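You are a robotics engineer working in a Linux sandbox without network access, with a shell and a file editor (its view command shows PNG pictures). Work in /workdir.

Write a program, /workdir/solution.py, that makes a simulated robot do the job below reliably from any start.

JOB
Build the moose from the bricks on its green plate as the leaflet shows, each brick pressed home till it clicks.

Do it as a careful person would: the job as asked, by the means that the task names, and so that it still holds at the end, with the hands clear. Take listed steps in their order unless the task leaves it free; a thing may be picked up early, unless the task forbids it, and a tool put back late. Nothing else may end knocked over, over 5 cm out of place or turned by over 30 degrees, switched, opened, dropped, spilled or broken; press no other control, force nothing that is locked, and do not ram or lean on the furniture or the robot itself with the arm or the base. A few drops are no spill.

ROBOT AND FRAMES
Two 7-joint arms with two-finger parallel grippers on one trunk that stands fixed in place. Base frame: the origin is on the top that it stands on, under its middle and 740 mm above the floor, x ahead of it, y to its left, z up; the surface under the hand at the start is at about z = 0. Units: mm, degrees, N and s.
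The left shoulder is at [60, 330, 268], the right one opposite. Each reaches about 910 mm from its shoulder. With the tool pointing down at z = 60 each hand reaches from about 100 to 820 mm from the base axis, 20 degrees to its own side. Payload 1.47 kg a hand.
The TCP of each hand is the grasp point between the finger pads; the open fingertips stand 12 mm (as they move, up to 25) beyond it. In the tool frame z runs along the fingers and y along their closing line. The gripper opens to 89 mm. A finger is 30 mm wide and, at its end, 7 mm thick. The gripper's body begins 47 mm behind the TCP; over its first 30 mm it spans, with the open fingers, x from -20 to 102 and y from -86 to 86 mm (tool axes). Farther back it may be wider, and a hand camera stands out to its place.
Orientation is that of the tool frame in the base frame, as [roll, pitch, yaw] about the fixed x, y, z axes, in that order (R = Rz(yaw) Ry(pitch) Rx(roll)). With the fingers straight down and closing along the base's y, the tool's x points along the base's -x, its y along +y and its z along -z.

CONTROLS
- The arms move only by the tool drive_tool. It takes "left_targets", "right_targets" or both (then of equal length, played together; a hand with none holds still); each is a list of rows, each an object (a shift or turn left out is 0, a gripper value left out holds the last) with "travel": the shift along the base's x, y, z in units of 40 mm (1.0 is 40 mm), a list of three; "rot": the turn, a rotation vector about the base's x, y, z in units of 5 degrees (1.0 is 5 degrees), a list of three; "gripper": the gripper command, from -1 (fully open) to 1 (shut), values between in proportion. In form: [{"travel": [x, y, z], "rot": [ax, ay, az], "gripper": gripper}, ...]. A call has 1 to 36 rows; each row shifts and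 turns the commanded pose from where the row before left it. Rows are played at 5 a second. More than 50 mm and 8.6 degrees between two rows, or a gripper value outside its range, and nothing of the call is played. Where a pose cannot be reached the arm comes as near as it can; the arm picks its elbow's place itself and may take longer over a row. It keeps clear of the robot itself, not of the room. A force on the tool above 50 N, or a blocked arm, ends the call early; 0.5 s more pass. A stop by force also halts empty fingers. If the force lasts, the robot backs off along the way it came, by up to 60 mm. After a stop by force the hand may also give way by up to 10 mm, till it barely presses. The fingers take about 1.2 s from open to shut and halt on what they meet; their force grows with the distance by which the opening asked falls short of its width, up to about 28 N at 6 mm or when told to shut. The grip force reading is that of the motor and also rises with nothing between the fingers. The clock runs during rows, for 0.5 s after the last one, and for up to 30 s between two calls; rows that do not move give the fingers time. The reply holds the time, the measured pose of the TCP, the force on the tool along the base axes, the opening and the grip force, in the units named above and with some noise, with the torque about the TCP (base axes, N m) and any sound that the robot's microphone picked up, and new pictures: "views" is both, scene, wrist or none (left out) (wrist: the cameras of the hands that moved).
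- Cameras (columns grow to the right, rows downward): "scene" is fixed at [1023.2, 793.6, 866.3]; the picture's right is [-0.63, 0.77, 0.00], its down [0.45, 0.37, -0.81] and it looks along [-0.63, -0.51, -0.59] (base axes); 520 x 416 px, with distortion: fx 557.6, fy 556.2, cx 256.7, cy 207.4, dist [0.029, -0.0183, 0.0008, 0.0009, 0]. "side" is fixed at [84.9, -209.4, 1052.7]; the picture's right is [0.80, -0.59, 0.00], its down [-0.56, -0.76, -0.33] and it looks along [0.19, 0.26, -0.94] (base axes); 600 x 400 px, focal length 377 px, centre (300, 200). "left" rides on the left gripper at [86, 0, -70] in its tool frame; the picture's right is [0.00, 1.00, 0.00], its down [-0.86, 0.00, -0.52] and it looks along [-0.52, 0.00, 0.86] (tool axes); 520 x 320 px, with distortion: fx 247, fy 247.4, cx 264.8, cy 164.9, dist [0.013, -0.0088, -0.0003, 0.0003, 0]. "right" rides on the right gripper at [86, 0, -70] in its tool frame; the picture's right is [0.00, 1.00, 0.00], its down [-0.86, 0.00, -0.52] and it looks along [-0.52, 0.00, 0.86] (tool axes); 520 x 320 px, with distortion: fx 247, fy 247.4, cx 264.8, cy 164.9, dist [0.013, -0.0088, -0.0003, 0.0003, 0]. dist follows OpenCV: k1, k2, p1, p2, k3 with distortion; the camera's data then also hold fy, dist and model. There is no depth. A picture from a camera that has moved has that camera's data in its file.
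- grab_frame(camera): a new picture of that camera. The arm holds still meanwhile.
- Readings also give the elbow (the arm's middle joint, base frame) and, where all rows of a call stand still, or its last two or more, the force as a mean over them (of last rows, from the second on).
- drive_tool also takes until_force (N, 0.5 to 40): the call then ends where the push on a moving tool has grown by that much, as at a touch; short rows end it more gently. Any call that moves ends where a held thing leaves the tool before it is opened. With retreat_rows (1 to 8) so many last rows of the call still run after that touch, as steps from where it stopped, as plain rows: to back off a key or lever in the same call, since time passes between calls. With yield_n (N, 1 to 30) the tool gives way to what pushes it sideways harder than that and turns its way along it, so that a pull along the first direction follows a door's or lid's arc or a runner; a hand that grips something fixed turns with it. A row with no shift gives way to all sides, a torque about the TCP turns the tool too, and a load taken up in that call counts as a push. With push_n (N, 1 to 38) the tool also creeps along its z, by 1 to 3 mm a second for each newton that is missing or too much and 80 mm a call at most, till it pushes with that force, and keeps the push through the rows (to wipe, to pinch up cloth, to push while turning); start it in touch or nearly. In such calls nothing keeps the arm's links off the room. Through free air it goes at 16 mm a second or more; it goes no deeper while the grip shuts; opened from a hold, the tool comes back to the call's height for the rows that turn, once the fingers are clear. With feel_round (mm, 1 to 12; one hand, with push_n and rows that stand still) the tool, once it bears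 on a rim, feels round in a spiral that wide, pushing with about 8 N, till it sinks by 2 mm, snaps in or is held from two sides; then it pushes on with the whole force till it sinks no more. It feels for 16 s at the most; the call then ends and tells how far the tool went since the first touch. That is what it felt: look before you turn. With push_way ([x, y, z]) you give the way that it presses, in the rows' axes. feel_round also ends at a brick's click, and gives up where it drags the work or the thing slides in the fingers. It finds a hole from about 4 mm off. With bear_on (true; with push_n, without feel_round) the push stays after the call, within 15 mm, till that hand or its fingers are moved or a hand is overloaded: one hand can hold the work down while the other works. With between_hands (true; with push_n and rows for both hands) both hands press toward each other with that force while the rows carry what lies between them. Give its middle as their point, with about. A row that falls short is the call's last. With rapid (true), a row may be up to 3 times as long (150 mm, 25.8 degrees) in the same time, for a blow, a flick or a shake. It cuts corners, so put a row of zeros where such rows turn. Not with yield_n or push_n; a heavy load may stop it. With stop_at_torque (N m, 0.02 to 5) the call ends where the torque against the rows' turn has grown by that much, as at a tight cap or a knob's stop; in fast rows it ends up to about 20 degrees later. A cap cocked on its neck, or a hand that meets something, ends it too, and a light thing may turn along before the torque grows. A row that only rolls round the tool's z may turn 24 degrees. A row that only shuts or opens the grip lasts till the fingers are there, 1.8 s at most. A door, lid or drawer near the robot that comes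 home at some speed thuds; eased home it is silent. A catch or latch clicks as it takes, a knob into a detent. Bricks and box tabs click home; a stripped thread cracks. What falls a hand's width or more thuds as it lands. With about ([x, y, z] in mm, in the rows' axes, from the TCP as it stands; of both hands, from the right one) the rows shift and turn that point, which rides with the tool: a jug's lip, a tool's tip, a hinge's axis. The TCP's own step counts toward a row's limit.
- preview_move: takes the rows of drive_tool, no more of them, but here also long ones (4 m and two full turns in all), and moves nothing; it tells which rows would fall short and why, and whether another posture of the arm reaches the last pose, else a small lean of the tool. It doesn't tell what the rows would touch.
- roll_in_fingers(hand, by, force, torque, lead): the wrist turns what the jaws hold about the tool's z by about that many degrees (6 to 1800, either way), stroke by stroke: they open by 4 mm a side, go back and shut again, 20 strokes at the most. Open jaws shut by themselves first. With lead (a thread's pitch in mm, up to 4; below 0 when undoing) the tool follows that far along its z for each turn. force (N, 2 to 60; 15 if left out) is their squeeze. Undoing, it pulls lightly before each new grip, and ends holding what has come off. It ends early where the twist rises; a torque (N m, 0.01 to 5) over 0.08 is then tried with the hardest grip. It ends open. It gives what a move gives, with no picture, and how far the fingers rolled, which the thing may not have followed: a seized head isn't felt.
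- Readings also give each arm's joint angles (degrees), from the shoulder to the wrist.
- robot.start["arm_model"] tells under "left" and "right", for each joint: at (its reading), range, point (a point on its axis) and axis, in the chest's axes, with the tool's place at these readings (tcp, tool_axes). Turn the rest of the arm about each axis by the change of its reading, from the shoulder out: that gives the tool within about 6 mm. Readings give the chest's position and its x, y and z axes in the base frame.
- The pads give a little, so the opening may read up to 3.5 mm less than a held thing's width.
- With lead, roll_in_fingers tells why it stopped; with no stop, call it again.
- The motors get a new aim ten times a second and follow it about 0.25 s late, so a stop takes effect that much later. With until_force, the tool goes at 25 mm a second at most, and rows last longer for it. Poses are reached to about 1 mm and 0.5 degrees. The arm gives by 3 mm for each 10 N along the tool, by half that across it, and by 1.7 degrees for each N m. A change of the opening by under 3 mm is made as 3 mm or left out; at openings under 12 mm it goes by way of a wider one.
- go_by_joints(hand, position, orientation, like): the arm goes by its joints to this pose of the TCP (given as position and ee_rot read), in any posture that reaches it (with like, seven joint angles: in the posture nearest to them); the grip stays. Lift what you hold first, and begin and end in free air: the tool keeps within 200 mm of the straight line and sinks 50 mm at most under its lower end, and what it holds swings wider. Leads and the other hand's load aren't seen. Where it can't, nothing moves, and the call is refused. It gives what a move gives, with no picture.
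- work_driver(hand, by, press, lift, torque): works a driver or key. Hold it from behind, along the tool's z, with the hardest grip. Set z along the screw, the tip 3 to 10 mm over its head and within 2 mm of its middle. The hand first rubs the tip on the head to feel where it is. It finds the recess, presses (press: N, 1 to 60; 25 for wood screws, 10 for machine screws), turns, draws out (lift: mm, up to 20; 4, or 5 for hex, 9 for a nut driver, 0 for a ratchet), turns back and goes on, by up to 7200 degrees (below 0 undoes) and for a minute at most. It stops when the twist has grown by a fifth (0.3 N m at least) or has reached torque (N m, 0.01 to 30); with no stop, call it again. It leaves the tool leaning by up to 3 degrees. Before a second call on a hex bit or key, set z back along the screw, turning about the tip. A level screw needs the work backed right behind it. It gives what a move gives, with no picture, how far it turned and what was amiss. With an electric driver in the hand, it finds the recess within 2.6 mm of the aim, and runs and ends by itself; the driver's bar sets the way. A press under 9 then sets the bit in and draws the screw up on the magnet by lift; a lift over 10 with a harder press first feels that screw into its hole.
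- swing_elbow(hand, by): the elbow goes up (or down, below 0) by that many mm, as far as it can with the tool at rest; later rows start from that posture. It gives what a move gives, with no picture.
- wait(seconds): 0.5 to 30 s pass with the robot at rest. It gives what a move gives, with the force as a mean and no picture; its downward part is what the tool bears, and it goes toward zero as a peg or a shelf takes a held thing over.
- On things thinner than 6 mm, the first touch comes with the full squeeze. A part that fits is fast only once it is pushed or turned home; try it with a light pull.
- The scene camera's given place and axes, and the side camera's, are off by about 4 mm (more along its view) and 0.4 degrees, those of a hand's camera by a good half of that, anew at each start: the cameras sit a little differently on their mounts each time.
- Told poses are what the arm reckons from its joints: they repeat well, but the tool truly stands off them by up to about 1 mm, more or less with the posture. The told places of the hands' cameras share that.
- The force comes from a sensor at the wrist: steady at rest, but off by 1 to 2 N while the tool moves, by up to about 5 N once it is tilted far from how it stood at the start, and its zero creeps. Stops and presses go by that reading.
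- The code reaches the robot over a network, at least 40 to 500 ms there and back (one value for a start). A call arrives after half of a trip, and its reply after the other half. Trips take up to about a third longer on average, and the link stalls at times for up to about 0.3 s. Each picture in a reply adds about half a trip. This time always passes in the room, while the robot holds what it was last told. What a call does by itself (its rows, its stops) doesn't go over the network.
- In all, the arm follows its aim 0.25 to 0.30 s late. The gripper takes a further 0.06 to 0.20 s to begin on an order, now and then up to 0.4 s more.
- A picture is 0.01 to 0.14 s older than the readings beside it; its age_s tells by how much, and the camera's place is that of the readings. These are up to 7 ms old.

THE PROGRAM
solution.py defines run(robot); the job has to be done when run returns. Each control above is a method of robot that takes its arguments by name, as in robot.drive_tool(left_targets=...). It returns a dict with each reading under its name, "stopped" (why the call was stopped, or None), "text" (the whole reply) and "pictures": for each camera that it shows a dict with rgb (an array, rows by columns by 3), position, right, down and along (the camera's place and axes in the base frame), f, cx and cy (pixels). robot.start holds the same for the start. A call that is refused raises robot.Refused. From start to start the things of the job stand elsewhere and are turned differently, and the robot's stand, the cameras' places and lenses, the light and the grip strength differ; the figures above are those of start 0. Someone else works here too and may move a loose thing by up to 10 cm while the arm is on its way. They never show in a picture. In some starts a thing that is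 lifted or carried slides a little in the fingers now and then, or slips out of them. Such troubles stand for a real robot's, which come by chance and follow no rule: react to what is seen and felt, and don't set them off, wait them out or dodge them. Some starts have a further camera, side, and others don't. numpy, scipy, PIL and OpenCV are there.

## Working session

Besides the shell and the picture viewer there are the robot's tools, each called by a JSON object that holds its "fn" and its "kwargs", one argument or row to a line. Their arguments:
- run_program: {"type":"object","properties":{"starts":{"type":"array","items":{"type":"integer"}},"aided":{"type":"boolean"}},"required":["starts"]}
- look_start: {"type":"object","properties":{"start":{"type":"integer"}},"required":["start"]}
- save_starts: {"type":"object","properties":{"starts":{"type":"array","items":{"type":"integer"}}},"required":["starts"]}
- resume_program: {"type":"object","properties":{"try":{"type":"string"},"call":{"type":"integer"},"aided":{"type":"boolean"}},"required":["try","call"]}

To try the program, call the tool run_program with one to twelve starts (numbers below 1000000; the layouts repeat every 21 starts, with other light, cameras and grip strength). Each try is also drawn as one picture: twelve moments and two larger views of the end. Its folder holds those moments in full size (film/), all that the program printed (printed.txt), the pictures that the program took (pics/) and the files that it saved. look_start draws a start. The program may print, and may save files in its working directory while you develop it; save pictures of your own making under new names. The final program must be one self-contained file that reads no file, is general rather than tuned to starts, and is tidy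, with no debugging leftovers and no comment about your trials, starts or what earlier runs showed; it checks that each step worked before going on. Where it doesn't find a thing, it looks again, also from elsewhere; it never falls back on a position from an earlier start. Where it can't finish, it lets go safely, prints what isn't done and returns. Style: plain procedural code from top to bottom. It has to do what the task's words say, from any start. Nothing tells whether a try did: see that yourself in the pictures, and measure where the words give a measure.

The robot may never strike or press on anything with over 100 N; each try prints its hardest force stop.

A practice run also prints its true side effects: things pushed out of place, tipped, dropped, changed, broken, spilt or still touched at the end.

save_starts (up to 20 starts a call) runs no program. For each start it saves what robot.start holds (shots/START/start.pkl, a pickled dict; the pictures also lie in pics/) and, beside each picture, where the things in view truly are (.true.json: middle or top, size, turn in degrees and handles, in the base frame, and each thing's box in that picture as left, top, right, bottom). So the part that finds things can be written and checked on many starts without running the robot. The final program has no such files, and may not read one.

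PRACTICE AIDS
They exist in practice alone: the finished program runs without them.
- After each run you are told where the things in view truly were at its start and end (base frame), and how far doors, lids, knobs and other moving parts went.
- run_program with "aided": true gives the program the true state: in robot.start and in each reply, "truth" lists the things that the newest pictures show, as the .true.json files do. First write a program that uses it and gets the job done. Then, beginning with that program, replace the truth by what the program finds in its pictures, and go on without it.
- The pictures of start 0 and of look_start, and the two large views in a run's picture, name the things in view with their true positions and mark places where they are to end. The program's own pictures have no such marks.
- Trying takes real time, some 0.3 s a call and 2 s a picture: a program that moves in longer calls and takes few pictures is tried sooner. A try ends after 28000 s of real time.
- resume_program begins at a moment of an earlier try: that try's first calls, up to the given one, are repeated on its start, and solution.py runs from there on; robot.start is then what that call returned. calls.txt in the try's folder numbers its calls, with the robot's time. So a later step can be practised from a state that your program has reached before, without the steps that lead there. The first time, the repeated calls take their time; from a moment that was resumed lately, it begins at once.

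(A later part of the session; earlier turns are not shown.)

```bash
cd /workdir/w && cat mot.py
```

```text
# ---------------------------------------------------------------- the arms

def order(control, **arguments):
    NOW['reading'] = getattr(NOW['robot'], control)(**arguments)
    NOW['sounds'] = ' '.join(line for line in NOW['reading']['text'].splitlines() if line.startswith('heard'))
    NOW['joints'] += NOW['sounds'].count('click') - NOW['sounds'].count('pop')
    if any(l.startswith('heard') and l != 'heard: click' for l in heard()): note('  ', heard())  #dev
    return NOW['reading']


def tool_of(hand):
    reading = NOW['reading']
    return pose(reading[hand + '_position'], Rotation.from_euler('xyz', reading[hand + '_ee_rot'], degrees=True).as_matrix())


def width_of(hand):
    return NOW['reading'][hand + '_grip_width']


def force_of(hand):
    return np.array(NOW['reading'][hand + '_contact_force'])


def torque_of(hand):
    return np.array(NOW['reading'][hand + '_torque'])


def other_hand(hand):
    return 'left' if hand == 'right' else 'right'


def hanging(place, yaw):
    return pose(place, turn(Z * yaw) @ DOWN)


def posture(hand, frame):
    """The wrist's distance and azimuth from the shoulder, the tool's height, its twist against the arm and its lean."""
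    wrist = apply(frame, -WRIST * Z) - (SHOULDER[0], SHOULDER[1] * SIDE[hand], 0)
    azimuth = np.degrees(np.arctan2(wrist[1], wrist[0]))
    lean = unit(np.cross(-Z, frame[:3, 2])) * angle_between(-Z, frame[:3, 2])
    ahead = turn(-lean) @ frame[:3, 0]
    twist = (np.degrees(np.arctan2(ahead[1], ahead[0])) - azimuth + 180) % 360 - 180
    return np.r_[np.hypot(wrist[0], wrist[1]), azimuth, frame[2, 3], twist, lean]


def from_posture(hand, values):
    distance, azimuth, height, twist = values[:4]
    rotation = turn(values[4:]) @ turn(Z * (twist + azimuth + 180)) @ DOWN
    wrist = turn(Z * azimuth) @ X * distance + (SHOULDER[0], SHOULDER[1] * SIDE[hand], 0)
    return pose(np.r_[wrist[:2] + WRIST * rotation[:2, 2], height], rotation)


def between(hand, start, end, step=46, swing=8):
    """Poses from after start to end, swinging about the shoulder and never across the wrist's stop."""
    first = posture(hand, start)
    change = posture(hand, end) - first
    if abs(change[3]) > 345:
        change[3] -= 360 * np.sign(change[3])
    trial = [from_posture(hand, first + change * part) for part in np.linspace(0, 1, 9)]
    steps = np.array([difference(b, a) for a, b in zip(trial, trial[1:])])
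    count = int(8 * max(np.linalg.norm(steps[:, :3], axis=1).max() / step, np.linalg.norm(steps[:, 3:], axis=1).max() / swing)) + 1
    return [from_posture(hand, first + change * (k + 1) / count) for k in range(count)]


def rows_through(hand, frames, **pace):
    poses = [AIM[hand]]
    for frame in frames:
        poses += between(hand, poses[-1], frame, **pace)
    steps = [difference(b, a) for a, b in zip(poses, poses[1:])]
    return [{'travel': (step[:3] / 40).tolist(), 'rot': (step[3:] / 5).tolist()} for step in steps]


def in_reach(hand, frames):
    try:
        text = NOW['robot'].preview_move(**{hand + '_targets': rows_through(hand, frames, step=130, swing=35)})['text']
    except NOW['robot'].Refused:
        note('   refused', __import__('sys').exc_info()[1])  #dev
        return False
    NOW['preview'] = text  #dev
    return 'every row is in reach' in text


def command(hand, frames, width=None, step=46, **options):
    """Send the tool through poses; tells whether nothing stopped it."""
    rows = rows_through(hand, frames, step=step)
    if width is not None:
        rows[0]['gripper'] = 1 - 2 * width / OPEN
    for first in range(0, len(rows), 36):
        if order('drive_tool', **{hand + '_targets': rows[first:first + 36]}, **options)['stopped']:
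            if options.get('until_force', 9) > 2: note('  stopped', hand, NOW['reading']['stopped'][:90], np.round(difference(tool_of(hand), frames[-1]), 1))  #dev
            AIM[hand] = tool_of(hand)
            return False
    AIM[hand] = frames[-1]
    return True


def drive(hand, frames, width=None, step=46, **options):
    """Move the tool through poses in free air; tells whether it got to the last."""
    if not command(hand, frames, width, step, **options):
        return False
    miss = difference(tool_of(hand), frames[-1])
    if np.linalg.norm(miss[:3]) < 4 and np.linalg.norm(miss[3:]) < 2:
        return True
    note('  missed', hand, np.round(miss, 1), heard())  #dev
    AIM[hand] = tool_of(hand)
    return False


def steady(hand):
    """The motors follow their aim in coarse steps, so a reading at rest only draws the reckoned aim part of the way."""
    AIM[hand] = nudged(AIM[hand], 0.45 * difference(tool_of(hand), AIM[hand]))


def home_in(hand, frame):
    """Correct the tool's place till it lies over a pose."""
    for _ in range(4):
        if np.linalg.norm(difference(tool_of(hand), frame)[:2]) < 0.45:
            break
        steady(hand)
        drive(hand, [frame])


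def set_width(hand, width):
    order('drive_tool', **{hand + '_targets': [{'gripper': 1 - 2 * width / OPEN}]})


def go_by_joints(hand, frame):
    """Take a pose with the elbow up and in line with the hand."""
    _, azimuth, _, twist = posture(hand, frame)[:4]
    try:
        order('go_by_joints', hand=hand, position=frame[:3, 3].tolist(),
              orientation=Rotation.from_matrix(frame[:3, :3]).as_euler('xyz', degrees=True).tolist(),
              like=[-SIDE[hand] * azimuth, -15, 0, 125, 0, 70, SIDE[hand] * twist])
    except NOW['robot'].Refused:
        note('  joints refused', __import__('sys').exc_info()[1])  #dev
        return
    AIM[hand] = tool_of(hand)


def snapshot(hand):
    other = other_hand(hand)
    view = make_view(NOW['reading']['pictures'][hand], hand, tool_of(hand))
    blockers = hand_boxes(tool_of(hand), width_of(hand))[:6] + hand_boxes(tool_of(other), width_of(other)) + STAND
    keep(view, hand, blockers)  #dev
    return screened(view, blockers)


def look(hand):
    order('drive_tool', **{hand + '_targets': [{}]}, views='wrist')
    steady(hand)
    return snapshot(hand)


# ---------------------------------------------------------------- keeping clear

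def shape_boxes(name, frame, studs=STUD_HIGH, grow=0.0):
    a, b, h = SHAPES[name]['half'] + grow
    top = 2 * h - grow + studs
    if SHAPES[name]['sloped']:
        return [box(frame, (-a, -b, -grow), (PITCH - a, b, top)), box(frame, (-a, -b, -grow), (a, b, LIP + grow))] + [
            box(frame @ pose((a, 0, LIP + grow), turn(Y * np.degrees(np.arctan2(HIGH - LIP, 2 * a - PITCH)))),
                (-np.hypot(HIGH - LIP, 2 * a - PITCH), -b, -LIP), (0, b, 0))]
    if name == 'round':
        return drum(frame, a, -grow, top)
    return [box(frame, (-a, -b, -grow), (a, b, top))]


def seat(piece):
    """Where a piece of the leaflet belongs, in the plate's frame."""
    _, _, column, row, height, yaw = piece
    return pose(((column - 4.5) * PITCH, (row - 2.5) * PITCH, THIN + height), turn(Z * yaw))


def model_boxes(plate, built, **sizes):
    return shape_boxes('plate', plate, **sizes) + [part for piece in built for part in shape_boxes(piece[1], plate @ seat(piece), **sizes)]


def ground_boxes():
    frame, half = SCENE['mat']
    return [box(pose(), (-60, -900, -50), (900, 900, 0)), box(frame, (*-half, 0), (*half, MAT))]


def obstacles(without=None):
    """The things on the table, as boxes."""
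    leaflet = box(pose((far_edge(SCENE['mat']), SCENE['mat'][0][1, 3], 0), turn(Y * 25)), (0, -330, 0), (60, 330, 310))
    loose = [part for thing in SCENE['loose'] if thing is not without for part in shape_boxes(thing['shape'], thing['pose'])]
    return [leaflet] + loose + model_boxes(SCENE['plate'], SCENE['built'])


def gaps(boxes, others):
    """The gap from each box to the nearest of the others (below 0: they overlap), by separating axes."""
    first, first_half = map(np.array, zip(*boxes))
    second, second_half = map(np.array, zip(*others))
    apart = first[:, None, :3, 3] - second[:, :3, 3]
    outside = np.linalg.norm((np.abs(np.einsum('nmi,mij->nmj', apart, second[:, :3, :3])) - second_half).clip(0), axis=-1)
    n, m = np.nonzero(outside - np.linalg.norm(first_half, axis=1)[:, None] < FAR)
    one, two = first[n, :3, :3].transpose(0, 2, 1), second[m, :3, :3].transpose(0, 2, 1)
    axes = np.concatenate([one, two, unit(np.cross(one[:, :, None], two[:, None]).reshape(-1, 9, 3))], 1)
    spans = np.abs(axes @ one.transpose(0, 2, 1)) @ first_half[n, :, None] + np.abs(axes @ two.transpose(0, 2, 1)) @ second_half[m, :, None]
    separation = np.where(np.linalg.norm(axes, axis=-1) > 0.5, (np.abs(axes @ apart[n, m, :, None]) - spans)[..., 0], -np.inf).max(1)
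    nearest = np.full(len(first), float(FAR))
    np.minimum.at(nearest, n, separation)
    return nearest


def carried_boxes(tool, width, load):
    return hand_boxes(tool, width) + (shape_boxes(load['shape'], tool @ load['grip']) if load else [])


def route(hand, start, end, width, load, others):
    """Poses that lead from start to end as low as the things on the table allow, or None."""
    way = [start] + between(hand, start, end, 35, 16)
    others = others + ground_boxes()
    heights = []
    for frame in way[1:-1]:
        for height in range(LOW, 330, 15):
            boxes = carried_boxes(raised(frame, height - frame[2, 3]), width, load)
            if gaps(boxes, others).min() > 16 and gaps(boxes, STAND).min() > 2:
                heights.append(height)
                break
        else:
            return None
    heights = np.array([start[2, 3], *heights, end[2, 3]])
    needed = np.r_[0, heights[1:-1], 0]
    heights = np.maximum.reduce([heights, np.roll(needed, 1), np.roll(needed, -1)])
    heights = np.minimum(np.maximum.accumulate(heights), np.maximum.accumulate(heights[::-1])[::-1])
    bends = [k for k in range(len(way)) if k in (0, len(way) - 1) or np.ptp(heights[k - 1:k + 2]) > 0.1]
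    frames = [raised(way[k], heights[k] - way[k][2, 3]) for k in bends] + [end]
    return [frame for before, frame in zip([start] + frames, frames) if np.abs(difference(frame, before)).max() > 0.1] or [end]


def travel(hand, end, width=None):
    """Bring the hand and what it holds to a pose; tells whether it got there."""
    frames = route(hand, AIM[hand], end, width_of(hand) if width is None else width, SCENE['load'].get(hand), obstacles())
    return frames is not None and in_reach(hand, frames) and drive(hand, frames, width)


def park(hand):
    """Bring a hand to its place of rest and set its elbow."""
    values = posture(hand, hanging((REST[0], REST[1] * SIDE[hand], REST[2]), 0))
    values[3] = np.clip(posture(hand, AIM[hand])[3], -100, 100)
    rest = from_posture(hand, values)
    if np.linalg.norm(AIM[hand][:3, 3] - rest[:3, 3]) > 20:
        if not travel(hand, rest):
            note('  park by joints', hand, NOW.get('preview', '')[-200:])  #dev
            drive(hand, [backed(AIM[hand], 60)])
            drive(hand, [raised(AIM[hand], max(REST[2] - AIM[hand][2, 3], 0))])
        go_by_joints(hand, rest)


def make_ready(hand):
    """Clear the way for a hand, and unwind its shoulder if it has to be."""
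    park(other_hand(hand))
    if abs(NOW['reading'][hand + '_joint angles'][2]) > 70:
        note('  unwind', hand, NOW['reading'][hand + '_joint angles'])  #dev
        park(hand)
```

```bash
cd /workdir/w && sed -n 1,380p main.py
```

```text
# ---------------------------------------------------------------- looking over the table

def survey(height):
    """Pictures of the whole table, by both hands at once."""
    views = []
    for hand, side in SIDE.items():
        go_by_joints(hand, hanging((350, 480 * side, 300), 90 * side))
    for x, y, yaw in SURVEY:
        ends = {hand: hanging((x, y * side, height), yaw * side) for hand, side in SIDE.items()}
        rows = {hand: rows_through(hand, [ends[hand]]) for hand in SIDE}
        count = max(map(len, rows.values())) + 1
        for first in range(0, count, 36):
            order('drive_tool', **{hand + '_targets': (rows[hand] + [{}] * count)[first:min(first + 36, count)] for hand in SIDE},
                  views='wrist' if first + 36 >= count else 'none')
        for hand in SIDE:
            AIM[hand] = ends[hand] if np.abs(difference(tool_of(hand), ends[hand])).max() < 2 else tool_of(hand)
            views.append(snapshot(hand))
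    return views


def views_of(place, outlooks, hands):
    """Pictures of a place, each from about a given side and height, as far as these hands get there."""
    views = []
    for yaw, height in outlooks:
        options = []
        for hand, more, away in product(hands, (0, 30, -30), (0, 70, 140)):
            tool = hanging(place * [1, 1, 0] + Z * height - turn(Z * (yaw + more)) @ X * away, yaw + more)
            boxes = carried_boxes(tool, OPEN, SCENE['load'].get(hand))
            if within_reach(hand, tool) and gaps(boxes, obstacles() + STAND).min() > 20:
                options.append((effort(hand, tool) / 3 + abs(more) / 20 + away / 50 + 2 * (hand != SCENE['hand']), hand, tool))
        for _, hand, tool in sorted(options, key=lambda option: option[0])[:4]:
            make_ready(hand)
            if travel(hand, tool, None if hand in SCENE['load'] else OPEN):
                SCENE['hand'] = hand
                views.append(look(hand))
                break
    return views


def model_edges(built):
    parts = [SHAPES['plate']['edges']]
    for piece in built:
        frame, edges = seat(piece), SHAPES[piece[1]]['edges']
        parts.append(np.c_[apply(frame, edges[:, :3]), (edges[:, 3:12].reshape(-1, 3) @ frame[:3, :3].T).reshape(-1, 9), edges[:, 12:]])
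    return np.concatenate(parts)


def levelled(plate):
    """A plate whose middle is well on the mat lies flat on it."""
    if off_mat(SCENE['mat'], plate[:3, 3]) > -25:
        return plate
    return pose(np.r_[plate[:2, 3], MAT], turn(Z * np.degrees(np.arctan2(plate[1, 0], plate[0, 0]))))


def fit_model(views, start, built, hiding=(), near=None):
    """The pose of the plate with these pieces on it, truest near a place on it, and how well the views bear it out."""
    edges = model_edges(built)
    if near is not None:
        edges[:, 13] *= 1.5 / (1 + (np.linalg.norm(edges[:, :3] - near, axis=1) / 45) ** 2)

    def boxes(frame):
        return model_boxes(frame, built, studs=0, grow=-0.5) + list(hiding)

    frame = refine(views, edges, levelled(start), [6, 6, 0.7, 0.2, 0.2, 6], (4, 3, 2, 1.5, 1, 1, 0.7), boxes)
    return frame, evidence(views, edges, frame, boxes(frame))[1]


def gauge(views, plate):
    """Calibrate the cameras on the plate, and take their height from the ground that it lies on."""
    plate = calibrate(views, plate)
    flat = off_mat(SCENE['mat'], plate[:3, 3]) < 0
    error = plate[2, 3] - MAT if flat else apply(plate, corners(SHAPES['plate']))[:, 2].min()
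    for hand in SIDE:
        MOUNT[hand] = MOUNT[hand] @ pose(error * np.array([0, -0.514, 0.857]))
    return raised(plate, -error)


def take_stock():
    """Find the mat, the plate and the loose pieces, and calibrate the cameras on the plate; tells whether the plate is found."""
    for hand in SIDE:
        drive(hand, [raised(AIM[hand], 330 - AIM[hand][2, 3])])
    views = []
    for height in (200, 250):
        views += survey(height)
        SCENE['mat'] = find_mat(views)
        plate = find_plate(views)
        near = [view for hand in SIDE for view in best_views([view for view in views if view['hand'] == hand], plate[:3, 3], 6, 60)]
        if SCENE['mat'] is not None and near:
            SCENE['plate'] = gauge(near, plate)
            note('gauged', evidence(near, SHAPES['plate']['edges'], SCENE['plate']))  #dev
            if evidence(near, SHAPES['plate']['edges'], SCENE['plate'])[1] > 0.08:
                break
        MOUNT.update({hand: pose() for hand in SIDE})
    else:
        return False
    close = []
    for hand in SIDE:
        azimuth = posture(hand, hanging(plate[:3, 3], 0))[1]
        close += views_of(plate[:3, 3], [(azimuth + 180 + twist * SIDE[hand], height) for twist, height in CALIBRATION], [hand])
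    SCENE['plate'] = levelled(gauge(near + close, SCENE['plate']))
    SCENE['mat'] = find_mat(views)
    note('plate', np.round(SCENE['plate'][:3, 3], 1), against('plate', SCENE['plate']), len(close), [np.round(difference(MOUNT[h], pose()), 1).tolist() for h in SIDE])  #dev
    update_loose(views + close, work_region(SCENE['mat']), 40)
    for thing in SCENE['loose']:
        thing['checked'] = False
    return True


def update_loose(views, region, tries):
    """Strike off the loose things that the views don't bear out, and add those that they show in a region."""
    bricks = model_boxes(SCENE['plate'], SCENE['built'], grow=2)[1:]
    views = [screened(view, bricks) for view in views] if bricks else views
    kept = []
    for thing in SCENE['loose']:
        showing = best_views(views, middle_of(SHAPES[thing['shape']], thing['pose']), 4)
        if len(showing) < 2 or refit(thing, showing)[1] > 0.12:
            kept.append(thing)
    known = kept + [{'shape': 'plate', 'pose': SCENE['plate']}]
    SCENE['loose'] = kept + [dict(thing, checked=True) for thing in find_things(views, SCENE['mat'], known, NAMES, region, tries)]
    wanted = sort_out()
    note('  loose', len(kept), [(t['shape'], np.round(t['pose'][:3, 3]).astype(int).tolist(), round(float(t['pose'][2, 2]), 2), round(float(t['mean']), 2)) for t in SCENE['loose'][len(kept):] if tries < 30 or t['mean'] < 0.2], 'missing', [k + len(SCENE['built']) for k, t in enumerate(wanted) if not t])  #dev
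    SCENE['loose'] = [thing for thing in SCENE['loose'] if thing['mean'] > 0.25 or any(thing is other for other in wanted)]


def model_stands(views, hiding=(), near=None):
    """Whether the views show the model about where it was; if so, its pose is brought up to date."""
    plate, mean = fit_model(views, SCENE['plate'], SCENE['built'], hiding, near)
    edges = model_edges(SCENE['built'])
    scores = [evidence(views, edges, frame, model_boxes(frame, SCENE['built'], studs=0, grow=-0.5) + list(hiding))[1]
              for frame in (plate @ pose(PITCH * way) for way in (0 * X, X, -X, Y, -Y))]
    note('  model', np.round(difference(plate, SCENE['plate']), 1), '%.2f' % mean, np.round(scores, 2), against('plate', plate))  #dev
    if mean < 0.13 or scores[0] < max(scores) - 0.04:
        return False
    SCENE['plate'] = levelled(plate)
    return True


def find_model(views):
    """Find the model anew; tells whether the views show it."""
    plate, edges = find_plate(views), model_edges(SCENE['built'])
    showing = best_views(views, plate[:3, 3], 4, 60)
    starts = [plate @ pose(PITCH * (i * X + j * Y), turn(Z * yaw)) for i, j, yaw in product((-1, 0, 1), (-1, 0, 1), (0, 180))]
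    fits = [fit_model(showing, start, SCENE['built']) for start in starts] if showing else [(plate, 0)]
    plate, mean = max(fits, key=lambda fit: fit[1])
    note('  found model', np.round(difference(plate, SCENE['plate']), 1), '%.2f' % mean, against('plate', plate))  #dev
    if mean > 0.13:
        SCENE['plate'] = levelled(plate)
    return mean > 0.13


def search_height():
    return 240 if len(SCENE['built']) > 11 else 190


def views_around(place, hands=SIDE):
    return views_of(place, [(yaw, search_height()) for yaw in (180, 60, -60)], hands)


def look_around(place, radius, earlier=()):
    """Look over a patch of the table again from three sides."""
    views = views_around(place) + list(earlier)
    if views:
        cells = grid_points(*AREA, CELL, 0)
        update_loose(views, work_region(SCENE['mat']) & (np.linalg.norm((cells - place)[..., :2], axis=-1) < radius), 10)


def inspect_model(hands):
    """Look at the model from three sides; where clicks are missing, strike off the pieces that aren't in their seats."""
    views = views_around(SCENE['plate'][:3, 3], hands)
    if not views or not (model_stands(views) or find_model(views)):
        return
    for piece in SCENE['built'][::-1]:
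        boxes = model_boxes(SCENE['plate'], SCENE['built'], studs=0, grow=-0.5)
        mean = evidence(views, SHAPES[piece[1]]['edges'], SCENE['plate'] @ seat(piece), boxes)[1]
        note('   piece', LEAFLET.index(piece), '%.2f' % mean, bears(piece))  #dev
        if NOW['joints'] < len(SCENE['built']) and not bears(piece) and mean < 0.03:
            SCENE['built'].remove(piece)
            SCENE['fallen'].add(piece[1])


def look_everywhere():
    for hand in SIDE:
        park(hand)
    views = survey(search_height() + 10)
    if not model_stands(best_views(views, SCENE['plate'][:3, 3], 4, 60) or views):
        find_model(views)
    update_loose(views, work_region(SCENE['mat']), 25)


def to_build():
    return [piece for piece in LEAFLET if piece not in SCENE['built']]


def sort_out():
    """Decide which loose thing is which of the pieces still to be built."""
    things = match_up(SCENE['loose'], to_build())
    for piece, thing in zip(to_build(), things):
        if thing:
            thing.update(shape=piece[1], pose=thing['options'][piece[1]]['pose'])
    return things


# ---------------------------------------------------------------- choosing grips

def within_reach(hand, tool):
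    distance, _, _, twist = posture(hand, tool)[:4]
    return 170 < distance < 670 and abs(twist) < 160


def effort(hand, tool):
    distance, azimuth, _, twist = posture(hand, tool)[:4]
    return ((distance - 400) / 150) ** 2 + (twist / 110) ** 4 + (azimuth / 70) ** 2


def room(tool, span, opening, others):
    """The least gap that the hand keeps on its way in to a pose and as it shuts."""
    boxes = hand_boxes(tool, span)[:2] + hand_boxes(tool, opening) + hand_boxes(backed(tool, 35), opening) + hand_boxes(backed(tool, LOOK), opening)
    found = gaps(boxes, others + STAND)
    return min(found[:2].min(), found[2:4].min(), found[4:].min() - 3)


def opening_for(tool, span, others):
    """The room that the hand has at a grip, up to as much as it needs, and the opening that leaves it the most."""
    if gaps(hand_boxes(tool, span), ground_boxes()).min() < 0.5:
        return -1, span
    return max((min(room(tool, span, span + more, others), 5), span + more) for more in (8, 14))


def building_grips(piece):
    """The tool's poses in a piece's frame from which it can be pressed on."""
    name = piece[1]
    shape = SHAPES[name]
    slide = {'2x4': -8, 'slope': -3, 'long slope': -4}.get(name, 0)
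    tips = 2.2 if name == 'flat' else 7
    return [hanging((slide, 0, tips + finger_reach(2 * shape['half'][1])), yaw) for yaw in range(0, 360, {'round': 30, '2x2': 90}.get(name, 180))]


def spins(name):
    return [pose(rotation=turn(Z * yaw)) for yaw in range(0, 360, SHAPES[name]['repeat'] or 30)]


def building_plans(thing, piece):
    """Ways to take a thing straight to its seat, the easiest first."""
    name, plans = piece[1], []
    span = 2 * SHAPES[name]['half'][1]
    if thing['pose'][2, 2] < 0.8:
        return plans
    others = obstacles(thing)
    for grip in building_grips(piece):
        end = SCENE['plate'] @ seat(piece) @ grip
        end_room = gaps(hand_boxes(raised(end, 2.5 * (name == 'flat')), span + 7), others + STAND).min()
        for spin in spins(name) * int(end_room > -0.5):
            start = thing['pose'] @ spin @ grip
            hands = [hand for hand in SIDE if within_reach(hand, start) and within_reach(hand, end)]
            start_room, opening = opening_for(start, span, others) if hands else (0, 0)
            for hand in hands * int(start_room > 1.5):
                cost = effort(hand, start) + effort(hand, end) - 0.5 * start_room - 0.5 * min(end_room, 2)
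                cost += abs(posture(hand, start)[3] - posture(hand, end)[3]) / 200 + (hand != SCENE['hand']) * 0.8
                plans.append({'hand': hand, 'grip': spin @ grip, 'held': inverse(spin @ grip), 'span': span, 'wide': span,
                              'opening': opening, 'end': end, 'cost': cost, 'spin': spin})
    return sorted(plans, key=lambda plan: plan['cost'])


def turns_to_go(name, rotation):
    """How many quarter turns in the fingers set a piece upright."""
    axis = np.abs(rotation[2]).argmax()
    if axis == 2:
        return 0 if rotation[2, 2] > 0 else 2
    if SHAPES[name]['sloped']:
        return 1 if axis == 0 and rotation[2, 0] > 0 else 2 if axis == 1 else 3
    return 1 if axis == 0 or SHAPES[name]['long'] < 6 else 2


def covered(name, grip, span):
    """How much of a piece's side a pad covers, in square mm."""
    shape = SHAPES[name]
    steps = np.linspace(-0.9, 0.9, 10)
    spots = np.array(np.meshgrid(steps, steps, steps)).reshape(3, -1).T * shape['half'] * ([0, 0, 1] if name == 'round' else 1) + Z * shape['half'][2]
    solid = spots[:, 2] < (np.interp(spots[:, 0], [PITCH - shape['half'][0], shape['half'][0]], [HIGH, LIP]) if shape['sloped'] else np.inf)
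    x, _, z = apply(inverse(grip), spots).T
    return (solid & (np.abs(x) < 15) & (np.abs(z - finger_reach(span) + 15) < 15)).mean() * 8 * shape['half'].prod() / span


def resting_grips(name, frame):
    """Every way to take a resting piece; a short one may be taken askew, as the jaws then turn it square."""
    shape = SHAPES[name]
    half, up = shape['half'], np.abs(frame[2, :3]).argmax()
    downward = -np.sign(frame[2, up]) * np.eye(3)[up]
    if name == 'round':
        lines = turn(np.outer(range(0, 360, 20), Z)) @ Y if up == 2 else [np.cross(Z, downward), np.cross(downward, Z)]
    else:
        lines = [sign * np.eye(3)[k] for k in range(3) for sign in (1, -1) if k != up and half[k] < 35 and (k > 0 or not shape['sloped'])]
    skews = (0, 20, -20, 38, -38) if name == '2x2' else (0,) if name == 'round' and up == 2 else (0, 18, -18)
    for line in lines:
        studs = STUD_HIGH * abs(line[2])
        span = 2 * (half[0] if name == 'round' else np.abs(line) @ half) + studs
        level = pose(Z * (half[2] + studs / 2), np.c_[np.cross(line, downward), line, downward])
        length = np.abs(level[:3, 0]) @ half
        for pitch, slide in product(range(-60, 61, 15), (0, -6, 6) + (12 - length, length - 12) * int(length > 20)):
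            depth = min(half[up] - 2 - 15 * abs(np.sin(np.radians(pitch))), 6)
            tool = backed(pose(Z * depth, turn(Y * pitch)), finger_reach(span))
            square = level @ pose(X * slide) @ tool
            cover = covered(name, square, span)
            for skew in skews * int(cover > (15 if name == 'flat' else 70)):
                wide = span * np.cos(np.radians(skew)) + 2 * min(length + abs(slide), 20) * abs(np.sin(np.radians(skew)))
                yield {'grip': level @ pose(X * slide, turn(Z * skew)) @ tool, 'held': inverse(square), 'span': span, 'wide': wide,
                       'cost': abs(skew) / 25 + abs(slide) / 30 - min(cover, 300) / 100}


def free_spots(thing):
    """Places on the mat with room around them, the handiest first."""
    cells = grid_points((150, -400), (520, 400), 15, MAT).reshape(-1, 3)
    radius = SHAPES[thing['shape']]['radius']
    free = np.minimum(footprint(SHAPES['plate'], SCENE['plate'], cells) - 50, -off_mat(SCENE['mat'], cells))
    for other in SCENE['loose']:
        if other is not thing:
            free = np.minimum(free, footprint(SHAPES[other['shape']], other['pose'], cells))
    cost = np.linalg.norm(cells - thing['pose'][:3, 3], axis=1) / 3 + np.linalg.norm(cells - SCENE['plate'][:3, 3], axis=1) / 2
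    cost += np.abs(cells[:, 0] - 350) / 2 + 8 * (radius + 45 - free).clip(0)
    spots = []
    for cell in cells[cost.argsort()]:
        if all(np.linalg.norm(cell - spot) > 70 for spot in spots) and len(spots) < 6:
            spots.append(cell)
    return spots


def leans_for(name, held):
    """The turns of the tool at which a held piece lies level, nearest to upright first."""
    x, _, z = held[:3, np.abs(held[1, :3]).argmin()]
    pitch = np.degrees(np.arctan2(-x, z)) % 90
    leans = [DOWN @ turn(Y * lean) for lean in (pitch, pitch - 90) if abs(lean) < 62]
    return sorted(leans, key=lambda lean: turns_to_go(name, lean @ held[:3, :3]))


def setting_down(hand, name, held, span, lean, spots, others):
    """The tool's pose that sets a held piece down on one of the spots, and how far it then drops."""
    for spot in spots:
        ends = [resting(SHAPES[name], turn(Z * yaw) @ lean @ held[:3, :3], spot, MAT) @ inverse(held) for yaw in range(0, 360, 30)]
        for end in sorted(ends, key=lambda end: effort(hand, end))[:5]:
            drop = max(0, 1 - gaps(hand_boxes(end, span), ground_boxes()).min())
            if within_reach(hand, end) and room(raised(end, drop), span, span + 10, others) > 5:
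                return raised(end, drop), drop
    return None, np.inf


def moving_plans(thing, gain):
    """Ways to take a thing to a free spot on the mat and bring it so many turns nearer to upright, the easiest first."""
    name, frame = thing['shape'], thing['pose']
    others, spots, plans = obstacles(thing), free_spots(thing), []
    turns = turns_to_go(name, frame[:3, :3]) - gain
    for plan in resting_grips(name, frame) if turns >= 0 else []:
        start = frame @ plan['grip']
        hands = [hand for hand in SIDE if within_reach(hand, start)]
        leans = [lean for lean in leans_for(name, plan['held']) if turns_to_go(name, lean @ plan['held'][:3, :3]) <= turns]
        start_room, opening = opening_for(start, plan['wide'], others) if hands and leans else (0, 0)
        if start_room > 0.5:
            cost = plan['cost'] + (angle_between(start[:3, 2], -Z) / 30) ** 2 - start_room - gaps(hand_boxes(start, opening), STAND).min() / 4
            plans += [dict(plan, hand=hand, opening=opening, lean=lean, cost=cost + effort(hand, start)) for hand in hands for lean in leans]
    for plan in sorted(plans, key=lambda plan: plan['cost']):
        end, drop = setting_down(plan['hand'], name, plan['held'], plan['span'], plan['lean'], spots, others)
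        if drop < 8:
            yield dict(plan, end=end)


def thumb_grips(piece):
    """The tool's poses in the plate's frame with the fingertips on a seated piece's studs, and the opening for them."""
    shape = SHAPES[piece[1]]
    top, width, yaw = apply(seat(piece), shape['studs'].mean(0)), 0, piece[5] + 90
    if piece in ANTLERS:
        across = apply(seat(twin_of(piece)), shape['studs'].mean(0))
        top, width, yaw = (top + across) / 2, np.linalg.norm(top - across) - 10, 0
    elif not shape['sloped']:
        top, width, yaw = studs_under(piece).mean(0) + Z * shape['height'], 12, piece[5]
    grips = [hanging(top + Z * (STUD_HIGH + finger_reach(width)), yaw + more) for more in (0, 180)]
    return [grip for grip in grips if gaps(hand_boxes(raised(grip, 3), width), model_boxes(pose(), SCENE['built'])).min() > 0], width


def first_feasible(plans, thing, most):
```

```bash
cd /workdir/w && sed -n 380,730p main.py; cat hook.py exp.py
```

```text
def first_feasible(plans, thing, most):
    """The first plan that the arm can follow; of plans that are nearly alike only one is tried."""
    tried = []
    for plan in plans:
        if not any(plan['hand'] == other['hand'] and np.linalg.norm(difference(plan['grip'], other['grip'])[3:]) < 10 for other in tried):
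            if feasible(plan, thing):
                return plan
            tried.append(plan)
            if len(tried) == most:
                break
    return None


def feasible(plan, thing):
    """Whether the arm can follow a plan from where it stands."""
    hand, start = plan['hand'], thing['pose'] @ plan['grip']
    above, over = backed(start, LOOK), raised(plan['end'], HOVER)
    load = {'shape': thing['shape'], 'grip': plan['held']}
    make_ready(hand)
    there = route(hand, AIM[hand], above, plan['opening'], None, obstacles())
    onward = route(hand, backed(start, LIFT), over, plan['span'], load, obstacles(thing))
    good = bool(there and onward) and in_reach(hand, there + [start, backed(start, LIFT)] + onward + [plan['end']])
    if not good: note('   no', hand[0], np.round(posture(hand, start)).astype(int), round(plan['wide'] - plan['span']), NOW['preview'][NOW['preview'].find('(row'):][1:70].replace('the arm would ', '') if there and onward else (bool(there), bool(onward)))  #dev
    return good


# ---------------------------------------------------------------- handling

def refit(thing, views):
    """A loose thing's pose by close views, and how well they bear it out: as a mean, and as a sum."""
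    shape = SHAPES[thing['shape']]
    leaning = grounded(shape, thing['pose'], SCENE['mat']) is None
    freedom = [4, 4, 2, 4, 4, 8] if leaning else [5, 5, 0.5, 0.2, 0.2, 10]
    frame = refine(views, shape['edges'], thing['pose'], freedom, (4, 3, 2, 1.5, 1, 1, 0.7))
    score, mean = evidence(views, shape['edges'], frame)
    return frame, mean, score


def recognise(thing, view):
    """Bring a thing's pose up to date by a close view; tells whether it can be trusted."""
    view = screened(view, model_boxes(SCENE['plate'], SCENE['built'], grow=2)[1:])
    frame, mean, score = refit(thing, [view])
    checked, thing['checked'] = thing['checked'], False
    rivals = [] if checked else guesses([view], middle_of(SHAPES[thing['shape']], thing['pose']), SCENE['mat'], NAMES)
    note('  seen', np.round(difference(frame, thing['pose']), 1), '%.2f %.0f' % (mean, score), against(thing['shape'], frame), checked, ['%s %.0f' % (r['shape'], r['score']) for r in sorted(rivals, key=lambda r: -r['score']) if overlap(r, thing)][:2])  #dev
    if mean > 0.12 and all(rival['score'] < 1.2 * score for rival in rivals if overlap(rival, thing)):
        thing['pose'] = thing['options'][thing['shape']]['pose'] = frame
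        return True
    return checked


def holding(hand):
    return hand in SCENE['load'] and width_of(hand) > SCENE['load'][hand]['span'] - 5


def pick(plan, thing):
    """Take a loose thing as planned; tells whether the hand holds it."""
    hand, expected = plan['hand'], thing['pose']
    SCENE['hand'] = hand
    if not travel(hand, backed(expected @ plan['grip'], LOOK), plan['opening']):
        return False
    view = look(hand)
    if not recognise(thing, view):
        forget(thing)
        look_around(expected[:3, 3], 150, [view])
        return False
    change = difference(thing['pose'], expected)
    if np.linalg.norm(change[:3]) > 6 or np.linalg.norm(change[3:]) > 8:
        return False
    forget(thing)
    start = thing['pose'] @ plan['grip']
    if drive(hand, [backed(start, 24)]) and drive(hand, [start], step=5, until_force=4):
        set_width(hand, max(plan['span'] - 8, 0))
        if abs(width_of(hand) - plan['span'] + 1) > 1.5 or NOW['reading'][hand + '_gripper_force'] < 20 or len(SCENE['built']) == 0: note('  shut', width_of(hand), NOW['reading'][hand + '_gripper_force'], force_of(hand))  #dev
        if plan['span'] - 3.5 < width_of(hand) < plan['wide'] + 1.5:
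            SCENE['load'][hand] = dict(thing, grip=squared(inverse(tool_of(hand)) @ thing['pose'], plan['held']), span=plan['span'])
            return drive(hand, [backed(start, LIFT)], step=25)
        set_width(hand, plan['opening'])
    drive(hand, [backed(AIM[hand], 45)])
    look_around(expected[:3, 3], 150)
    return False


def forget(thing):
    SCENE['loose'] = [other for other in SCENE['loose'] if other is not thing]


def squared(seen, planned):
    """The pads centre a piece and square it; along them it stays where it was."""
    change = difference(seen, planned)
    return nudged(planned, change * [1, 0, 1, 0, 1, 0])


def fit_load(view, load):
    """The held piece's pose in the tool's frame, looked for farther along the pads if it has slid."""
    edges, tool, fits = SHAPES[load['shape']]['edges'], view['tool'], []
    for slide, sink in [(0, 0), (4, 0), (-4, 0), (0, 4), (8, 0), (-8, 0)]:
        start = tool @ pose((slide, 0, sink)) @ load['grip']
        frame = refine([view], edges, start, [3, 1, 0.7, 0.3, 2, 0.3], (2, 1.5, 1, 1, 0.7), axes=tool[:3, :3])
        fits.append((evidence([view], edges, frame)[1] - 0.12 * bool(fits), inverse(tool) @ frame))
    mean, grip = max(fits, key=lambda fit: fit[0])
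    note('  load', np.round(difference(grip, load['grip']), 1), np.round([f[0] for f in fits], 2) if mean < 0.3 or mean > fits[0][0] else '%.2f' % mean)  #dev
    return grip


def sidestep(piece):
    """The way, in the plate's frame, that leads a piece away from a neighbour in its own layer."""
    for other in SCENE['built']:
        apart = seat(piece)[:3, 3] - seat(other)[:3, 3]
        if abs(apart[1]) + abs(apart[2]) < 1 and abs(apart[0]) < SHAPES[piece[1]]['half'][0] + SHAPES[other[1]]['half'][0] + 1:
            return unit(apart)
    return np.zeros(3)


def studs_under(piece):
    """The studs that take a piece, in the plate's frame."""
    studs = []
    for name, frame in [('plate', pose())] + [(other[1], seat(other)) for other in SCENE['built']]:
        studs += list(apply(frame, SHAPES[name]['studs']))
    studs = np.array(studs)
    return studs[(np.abs(studs[:, 2] - seat(piece)[2, 3]) < 1) & (footprint(SHAPES[piece[1]], seat(piece), studs) < 0)]


def bears(piece):
    """Whether another piece of the model stands on this one."""
    studs = apply(seat(piece), SHAPES[piece[1]]['studs'])
    return any(np.linalg.norm(studs - stud, axis=1).min() < 1 for other in SCENE['built'] for stud in studs_under(other))


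def twin_of(piece):
    return ANTLERS[ANTLERS.index(piece) ^ 1]


def push_home(hand, seated, pivot, limit, joints, enough=-2.5):
    """Press toward a pose in short steps, free of side force, and rock a little at the end,
    till so many pieces have clicked or the tool is low enough; tells its height over the pose."""
    normal, start, zero = SCENE['plate'][:3, 2], tool_of(hand)[:3, 3], force_of(hand)
    outward = turn(Z * posture(hand, seated)[1]) @ X
    rocks = [X, -X + Y, -X - Y, X - Y, X + Y, -X]
    height = (start - seated[:3, 3]) @ normal
    depth, slant = height - max(-1.5, STUD_HIGH - limit / 2), 1.2
    log, t0 = [], torque_of(hand)  #dev
    for _ in range(14):
        force, moved, rock = force_of(hand) - zero, tool_of(hand)[:3, 3] - start, np.zeros(3)
        if force @ normal > 0.87 * limit:
            if not rocks or height > 2:
                break
            rock = 0.8 * rocks.pop(0)
        aside = 0.25 * force - 0.6 * moved - slant * outward
        step = aside - normal * (aside @ normal + depth)
        went = command(hand, [pose(pivot + step, turn(rock)) @ pose(-pivot) @ AIM[hand]], step=3.5)
        height = (tool_of(hand) - seated)[:3, 3] @ normal
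        log.append('%.1f/%.0f' % (height, (force_of(hand) - zero) @ normal) + 'r' * int(rock.any()) + ('(%.2f)' % ((torque_of(hand) - t0) @ SCENE['plate'][:3, 0]) if len(SCENE['built']) and SCENE['built'][-1][0] == 'beige' else '') + NOW['sounds'][6:].upper())  #dev
        if not went or NOW['joints'] >= joints or 'pop' in NOW['sounds'] or height < enough:
            break
        depth = np.clip(0.5 * (limit - (force_of(hand) - zero) @ normal), 0, 3.4)
        slant = 0.25 * depth
    note('  push', ' '.join(log), 'from', np.round((start - seated[:3, 3])[:2], 1), 'drift', np.round(tool_of(hand)[:2, 3] - start[:2], 1), np.round(force_of(hand)[:2], 1))  #dev
    command(hand, [pose(tool_of(hand)[:3, 3] + 0.15 * (force_of(hand) - zero) * [1, 1, 0], seated[:3, :3])], step=6)
    return height


def press_on(plan, piece):
    """Carry the held piece to its seat and push it onto its studs; tells whether it is on them.
    A hard push on one antler would pry the thin plate off, so those are only set on here."""
    hand = plan['hand']
    load, target = SCENE['load'][hand], seat(piece)
    load['grip'] = load['grip'] @ plan['spin']
    NOW['joints'] = min(NOW['joints'], len(SCENE['built']))
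    limit, enough = min(14 + 3.2 * len(studs_under(piece)), 42), 2.4 if piece[1] == 'flat' else -2.5
    if piece in ANTLERS:
        limit, enough = 5 + 2.2 * len(studs_under(piece)), 1.5

    def tool_at(height, aside=0.0):
        return SCENE['plate'] @ pose(Z * height + aside * sidestep(piece)) @ target @ inverse(load['grip'])

    def line_up(bearing):
        view = look(hand)
        if not holding(hand):
            return False
        grip = fit_load(view, load)
        if not model_stands([view], shape_boxes(piece[1], view['tool'] @ grip, grow=0.5), target[:3, 3]):
            drive(hand, [raised(AIM[hand], 40)], step=20)
            inspect_model([hand])
            return False
        load['grip'] = pose(grip[:3, 3], load['grip'][:3, :3])
        if bearing:
            frame = view['tool'] @ load['grip']
            frame = raised(frame, STUD_HIGH - difference(frame, SCENE['plate'] @ target)[2])
            frame = refine([view], SHAPES[piece[1]]['edges'], frame, [2, 2, 0.05, 0.1, 0.1, 0.3], (1.5, 1, 1, 0.7))
            note('  bearing', np.round(difference(frame, SCENE['plate'] @ target), 1), np.round(difference(inverse(view['tool']) @ frame, load['grip']), 1))  #dev
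            load['grip'][:3, 3] = (inverse(view['tool']) @ frame)[:3, 3]
        return True

    if not travel(hand, tool_at(HOVER)) or not line_up(False):
        return False
    if sidestep(piece).any() and not (drive(hand, [tool_at(HOVER - 3, 2)]) and drive(hand, [tool_at(8, 2)], step=5, until_force=3)):
        return False
    checkpoint('press', plan=plan, piece=piece)  #dev
    for tried, (along, across) in enumerate(RETRIES):
        shift, joints = pose((along, across, 0)), len(SCENE['built']) + 1
        if not drive(hand, [tool_at(7) @ shift], step=10):
            return False
        home_in(hand, tool_at(7) @ shift)
        pivot = apply(SCENE['plate'], studs_under(piece).mean(0))
        if push_home(hand, tool_at(0), pivot, limit + 0.5 * tried, joints, enough) < 2.8 or NOW['joints'] >= joints:
            set_width(hand, load['span'] + 7)
            del SCENE['load'][hand]
            drive(hand, [raised(AIM[hand], 35)], step=20)
            return True
        if not line_up(True):
            return False
    return False


def thumb_press(piece, joints):
    """Press on a piece of the model with the fingertips, on an antler together with its twin, till so many pieces have clicked."""
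    grips, width = thumb_grips(piece)
    options = [(hand, grip, SCENE['plate'] @ grip) for hand in SIDE for grip in grips]
    options = [(effort(hand, tool) + abs(posture(hand, tool)[3] - posture(hand, AIM[hand])[3]) / 60 + 3 * (hand != SCENE['hand']), hand, grip)
               for hand, grip, tool in options if within_reach(hand, tool)]
    for _, hand, grip in sorted(options, key=lambda option: option[0]):
        make_ready(hand)
        if not travel(hand, SCENE['plate'] @ raised(grip, HOVER), width):
            continue
        SCENE['hand'] = hand
        set_width(hand, width)
        if not model_stands([look(hand)], near=grip[:3, 3]):
            inspect_model(SIDE)
        elif drive(hand, [SCENE['plate'] @ raised(grip, 7)], step=10):
            seated = SCENE['plate'] @ grip
            limit = min(20 + 3.2 * len(studs_under(piece)) * (1 + (piece in ANTLERS)), 42)
            push_home(hand, seated, apply(seated, Z * finger_reach(width)), limit, joints)
            drive(hand, [raised(AIM[hand], 35)], step=20)
        return


def secure():
    """Press on the model, the newest piece first, till each piece has clicked; a lone antler waits for its twin."""
    for piece in SCENE['built'][::-1] + SCENE['built'][-1:]:
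        waiting = [other for other in SCENE['built'] if other in ANTLERS and twin_of(other) not in SCENE['built']]
        joints = len(SCENE['built']) - len(waiting)
        if NOW['joints'] >= joints:
            return
        if piece in SCENE['built'] and piece not in waiting:
            thumb_press(piece, joints)
    if NOW['joints'] < joints:
        inspect_model(SIDE)


def put_down(hand, end):
    """Set the held piece down on a free spot."""
    load = SCENE['load'][hand]
    shape = SHAPES[load['shape']]
    if not travel(hand, raised(end, HOVER)) or not drive(hand, [raised(end, 8)], step=20):
        return
    drive(hand, [raised(end, -3)], step=2, until_force=2)
    frame = tool_of(hand) @ load['grip']
    set_width(hand, width_of(hand) + 11)
    del SCENE['load'][hand]
    drive(hand, [backed(AIM[hand], LIFT)], step=20)
    load['pose'] = resting(shape, (end @ load['grip'])[:3, :3], middle_of(shape, frame), MAT)
    load['options'] = {load['shape']: dict(load['options'][load['shape']], pose=load['pose'], score=load['score'])}
    SCENE['loose'].append(load)


def free_hand(hand):
    """After a step that failed: set down what the hand still holds, or look for what it has lost."""
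    load = SCENE['load'][hand]
    drive(hand, [raised(AIM[hand], 30)], step=15)
    if holding(hand):
        load['pose'] = AIM[hand] @ load['grip']
        lean = leans_for(load['shape'], load['grip'])[0]
        end, _ = setting_down(hand, load['shape'], load['grip'], load['span'], lean, free_spots(load), obstacles())
        if end is not None:
            put_down(hand, end)
    if hand in SCENE['load'] and not holding(hand):
        note('  LOST', np.round(AIM[hand][:3, 3]))  #dev
        del SCENE['load'][hand]
        SCENE['fallen'].add(load['shape'])
        look_around(AIM[hand][:3, 3], 170)


def in_the_way(piece, thing):
    """A loose thing that keeps the fingers from a piece's seat, or None."""
    end = SCENE['plate'] @ seat(piece) @ building_grips(piece)[0]
    boxes = hand_boxes(end, 2 * SHAPES[piece[1]]['half'][1] + 7)[:6] + shape_boxes(piece[1], SCENE['plate'] @ seat(piece))
    return next((other for other in SCENE['loose'] if other is not thing and gaps(boxes, shape_boxes(other['shape'], other['pose'])).min() < 2), None)


def move_aside(thing):
    """Take a thing to a free spot, turning it upright if need be; tells whether there was a way to."""
    plan = first_feasible(moving_plans(thing, 1), thing, 30) or first_feasible(moving_plans(thing, 0), thing, 50)
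    if plan: note('  move', thing['shape'], plan['hand'], np.round(posture(plan['hand'], thing['pose'] @ plan['grip'])).astype(int), round(plan['wide'] - plan['span']), np.round(plan['end'][:3, 3]), NOW['reading']['clock'])  #dev
    if plan and pick(plan, thing):
        put_down(plan['hand'], plan['end'])
    return plan is not None


def next_step():
    """One try at the next piece of the leaflet; tells whether it is on the model."""
    for hand in list(SCENE['load']):
        free_hand(hand)
    piece, thing = to_build()[0], sort_out()[0]
    if thing is None:
        look_everywhere()
        return False
    plan = first_feasible(building_plans(thing, piece), thing, 5)
    note(LEAFLET.index(piece), *piece[:2], np.round(thing['pose'][:3, 3]), plan and '%s %.1f' % (plan['hand'], plan['cost']), 't', NOW['reading']['clock'], int(_tm.time() - _T0))  #dev
    if plan is None:
        thing = in_the_way(piece, thing) or thing
        near = [other for other in SCENE['loose'] if other is not thing and np.linalg.norm(difference(other['pose'], thing['pose'])[:2]) < 90]
        if not any(move_aside(other) for other in [thing] + near):
            forget(thing)
            look_around(thing['pose'][:3, 3], 80)
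        return False
    if not (pick(plan, thing) and press_on(plan, piece)):
        return False
    SCENE['built'].append(piece)
    secure()
    return True


def run(robot):
    NOW.update(robot=robot, reading=robot.start, joints=0)
    AIM.update({hand: tool_of(hand) for hand in SIDE})
    SCENE.update(loose=[], built=[], fallen=set(), load={}, hand='left')
    if not resume() and not take_stock():  #dev: if not take_stock():
        print('Not done: the green plate was not found, so nothing is built.')
        return
    failures = 0
    for _ in range(6 * len(LEAFLET)):
        checkpoint('step')  #dev
        if not to_build() or failures == 12:
            break
        failures = 0 if next_step() else failures + 1
    for hand in list(SCENE['load']):
        free_hand(hand)
    for hand in SIDE:
        park(hand)
    for piece in to_build():
        print('Not done: the %s %s piece is not on the model.' % piece[:2])
    if NOW['joints'] < len(SCENE['built']):
        print('Not done: %d of the pieces on the model did not click.' % (len(SCENE['built']) - NOW['joints']))
    final_check()  #dev


# ---- dev hook
import pickle as _pk, os as _os, glob as _gl, time as _tm
_T0 = _tm.time()
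_N = {'view': 0, 'cp': 0}
np.set_printoptions(suppress=True, linewidth=200)
def note(*a):
    print(*[str(x).replace('  ', ' ').replace('  ', ' ') if isinstance(x, np.ndarray) else x for x in a], flush=True)
def heard():
    return [l[:260] for l in NOW['reading']['text'].split('\n') if not any(l.startswith(k) for k in ('left_', 'right_', 'chest', 'clock', 'truth', 'left joints', 'right joints'))]
def keep(view, hand, blockers):
    _os.makedirs('v', exist_ok=True)
    r = NOW['reading']
    if 'truth' in r: NOW['truth'] = r['truth']
    _pk.dump(dict(pic=r['pictures'][hand], hand=hand, tool=view['tool'], width=width_of(hand), blockers=blockers, MOUNT=dict(MOUNT), SCENE=SCENE, clock=r['clock'], truth=r.get('truth')), open('v/%03d.pkl' % _N['view'], 'wb'))
    _N['view'] += 1
def against(name, frame):
    tag = 'v%d' % (_N['view'] - 1)
    T = NOW.get('truth')
    if not T: return tag
    c = apply(frame, Z * (SHAPES[name]['height'] + STUD_HIGH) / 2)
    T = [t for t in T if ('base plate' in t['name']) == (name == 'plate')]
    if not T: return tag
    t = min(T, key=lambda t: np.linalg.norm(t['centre'] - c))
    if np.linalg.norm(t['centre'] - c) > 15: return tag
    return tag + ' err %s %.1f' % (np.round(c - t['centre'], 1).tolist(), (np.degrees(np.arctan2(frame[1, 0], frame[0, 0])) - t['yaw'] + 45) % 90 - 45)
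def checkpoint(tag, **more):
    _os.makedirs('cp', exist_ok=True)
    _pk.dump(dict(tag=tag, MOUNT=dict(MOUNT), AIM=AIM, SCENE=SCENE, more=more, joints=NOW['joints'], clock=NOW['reading']['clock']), open('cp/%07.1f_%s%d.pkl' % (NOW['reading']['clock'], tag, len(SCENE['built'])), 'wb'))
def resume():
    if NOW['reading']['clock'] < 1: return False
    c = _pk.load(open(open('/workdir/w/resume.txt').read().strip(), 'rb'))
    MOUNT.update(c['MOUNT']); SCENE.update(c['SCENE']); NOW['more'] = c['more']; AIM.update(c.get('AIM', {})); NOW['joints'] = c.get('joints', len(SCENE['built'])); SCENE.setdefault('fallen', set()); [t.setdefault('checked', False) for t in SCENE['loose']]
    note('resumed', c['tag'], c['clock'], NOW['reading']['clock'])
    return True
def final_check():
    import resource
    note('END built', len(SCENE['built']), 'joints', NOW['joints'], 'clock', NOW['reading']['clock'], 'real', int(_tm.time() - _T0), 'cpu', int(_tm.process_time()), 'MB', resource.getrusage(0).ru_maxrss // 1024)
def run(robot):
    s = int(_os.getcwd().split('start')[-1])
    NOW.update(robot=robot, reading=robot.start, joints=0)
    AIM.update({hand: tool_of(hand) for hand in SIDE})
    SCENE.update(loose=[], built=[], fallen=set(), load={}, hand='left')
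    take_stock()
    if s not in (2, 3, 5, 7, 13):
        for k, piece in enumerate(LEAFLET):
            for tries in range(5):
                for hand in list(SCENE['load']): free_hand(hand)
                thing = sort_out()[k]
                if thing is None: note(k, 'MISSING'); break
                if first_feasible(building_plans(thing, piece), thing, 5):
                    if tries: note('  ok', np.round(thing['pose'][:3, 3]))
                    break
                note(k, piece[1], np.round(thing['pose'][:3, 3]), NOW['reading']['clock'])
                if not move_aside(thing): note('  NO WAY'); break
    else:
        LEAFLET[:] = [('brown', '2x2', 5.5, 1.5, 0, 0)] + [p[:4] + (p[4] - 5 * HIGH, p[5]) for p in LEAFLET[14:]]
        ANTLERS[:] = LEAFLET[-4:]
        for _ in range(12):
            checkpoint('step')
            if to_build(): next_step()
        note('MINI', len(SCENE['built']), NOW['joints'], NOW['reading']['clock'])
        for hand in list(SCENE['load']): free_hand(hand)
        done = []
        rng = np.random.default_rng(s)
        for name, where in [('2x2', 'model'), ('2x4', 'lean'), ('slope', 'lean'), ('2x2', 'lean'), ('2x2', 'plate'), ('2x3', 'model')]:
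            things = [t for t in SCENE['loose'] if t['shape'] == name and t['pose'][2, 2] > .99 and t['pose'][0, 3] > 150 and not any(np.linalg.norm(t['pose'][:2, 3] - d) < 60 for d in done)]
            for thing in things:
                plan = first_feasible(moving_plans(thing, 0), thing, 4)
                if plan and pick(plan, thing): break
            else: continue
            hand = plan['hand']; az = posture(hand, plan['end'])[1]
            if where == 'lean':
                end = pose(plan['end'][:3, 3] * [1, 1, 0] + Z * 110, turn(Z * (az + 180 + 60 * SIDE[hand])) @ DOWN @ turn([rng.choice([0, 55]), -45, 0]))
            else:
                c = apply(SCENE['plate'], np.array([16 + rng.uniform(-20, 20), -16 + rng.uniform(-10, 25), 0]) if where == 'model' else np.array([rng.uniform(-80, -30), rng.uniform(-45, 45), 0]))
                end = hanging(c + Z * 150, az + 180 + rng.uniform(-40, 40))
            ok = travel(hand, end)
            set_width(hand, 70); del SCENE['load'][hand]
            at = (tool_of(hand) @ plan['held'])[:3, 3]; done.append(at[:2])
            n = _N['view']; views_around(at)
            note('DROP', name, where, ok, np.round(at), 'views', n, _N['view'], NOW['reading']['clock'])
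        checkpoint('dropped')
    for hand in SIDE: park(hand)
    final_check()
```

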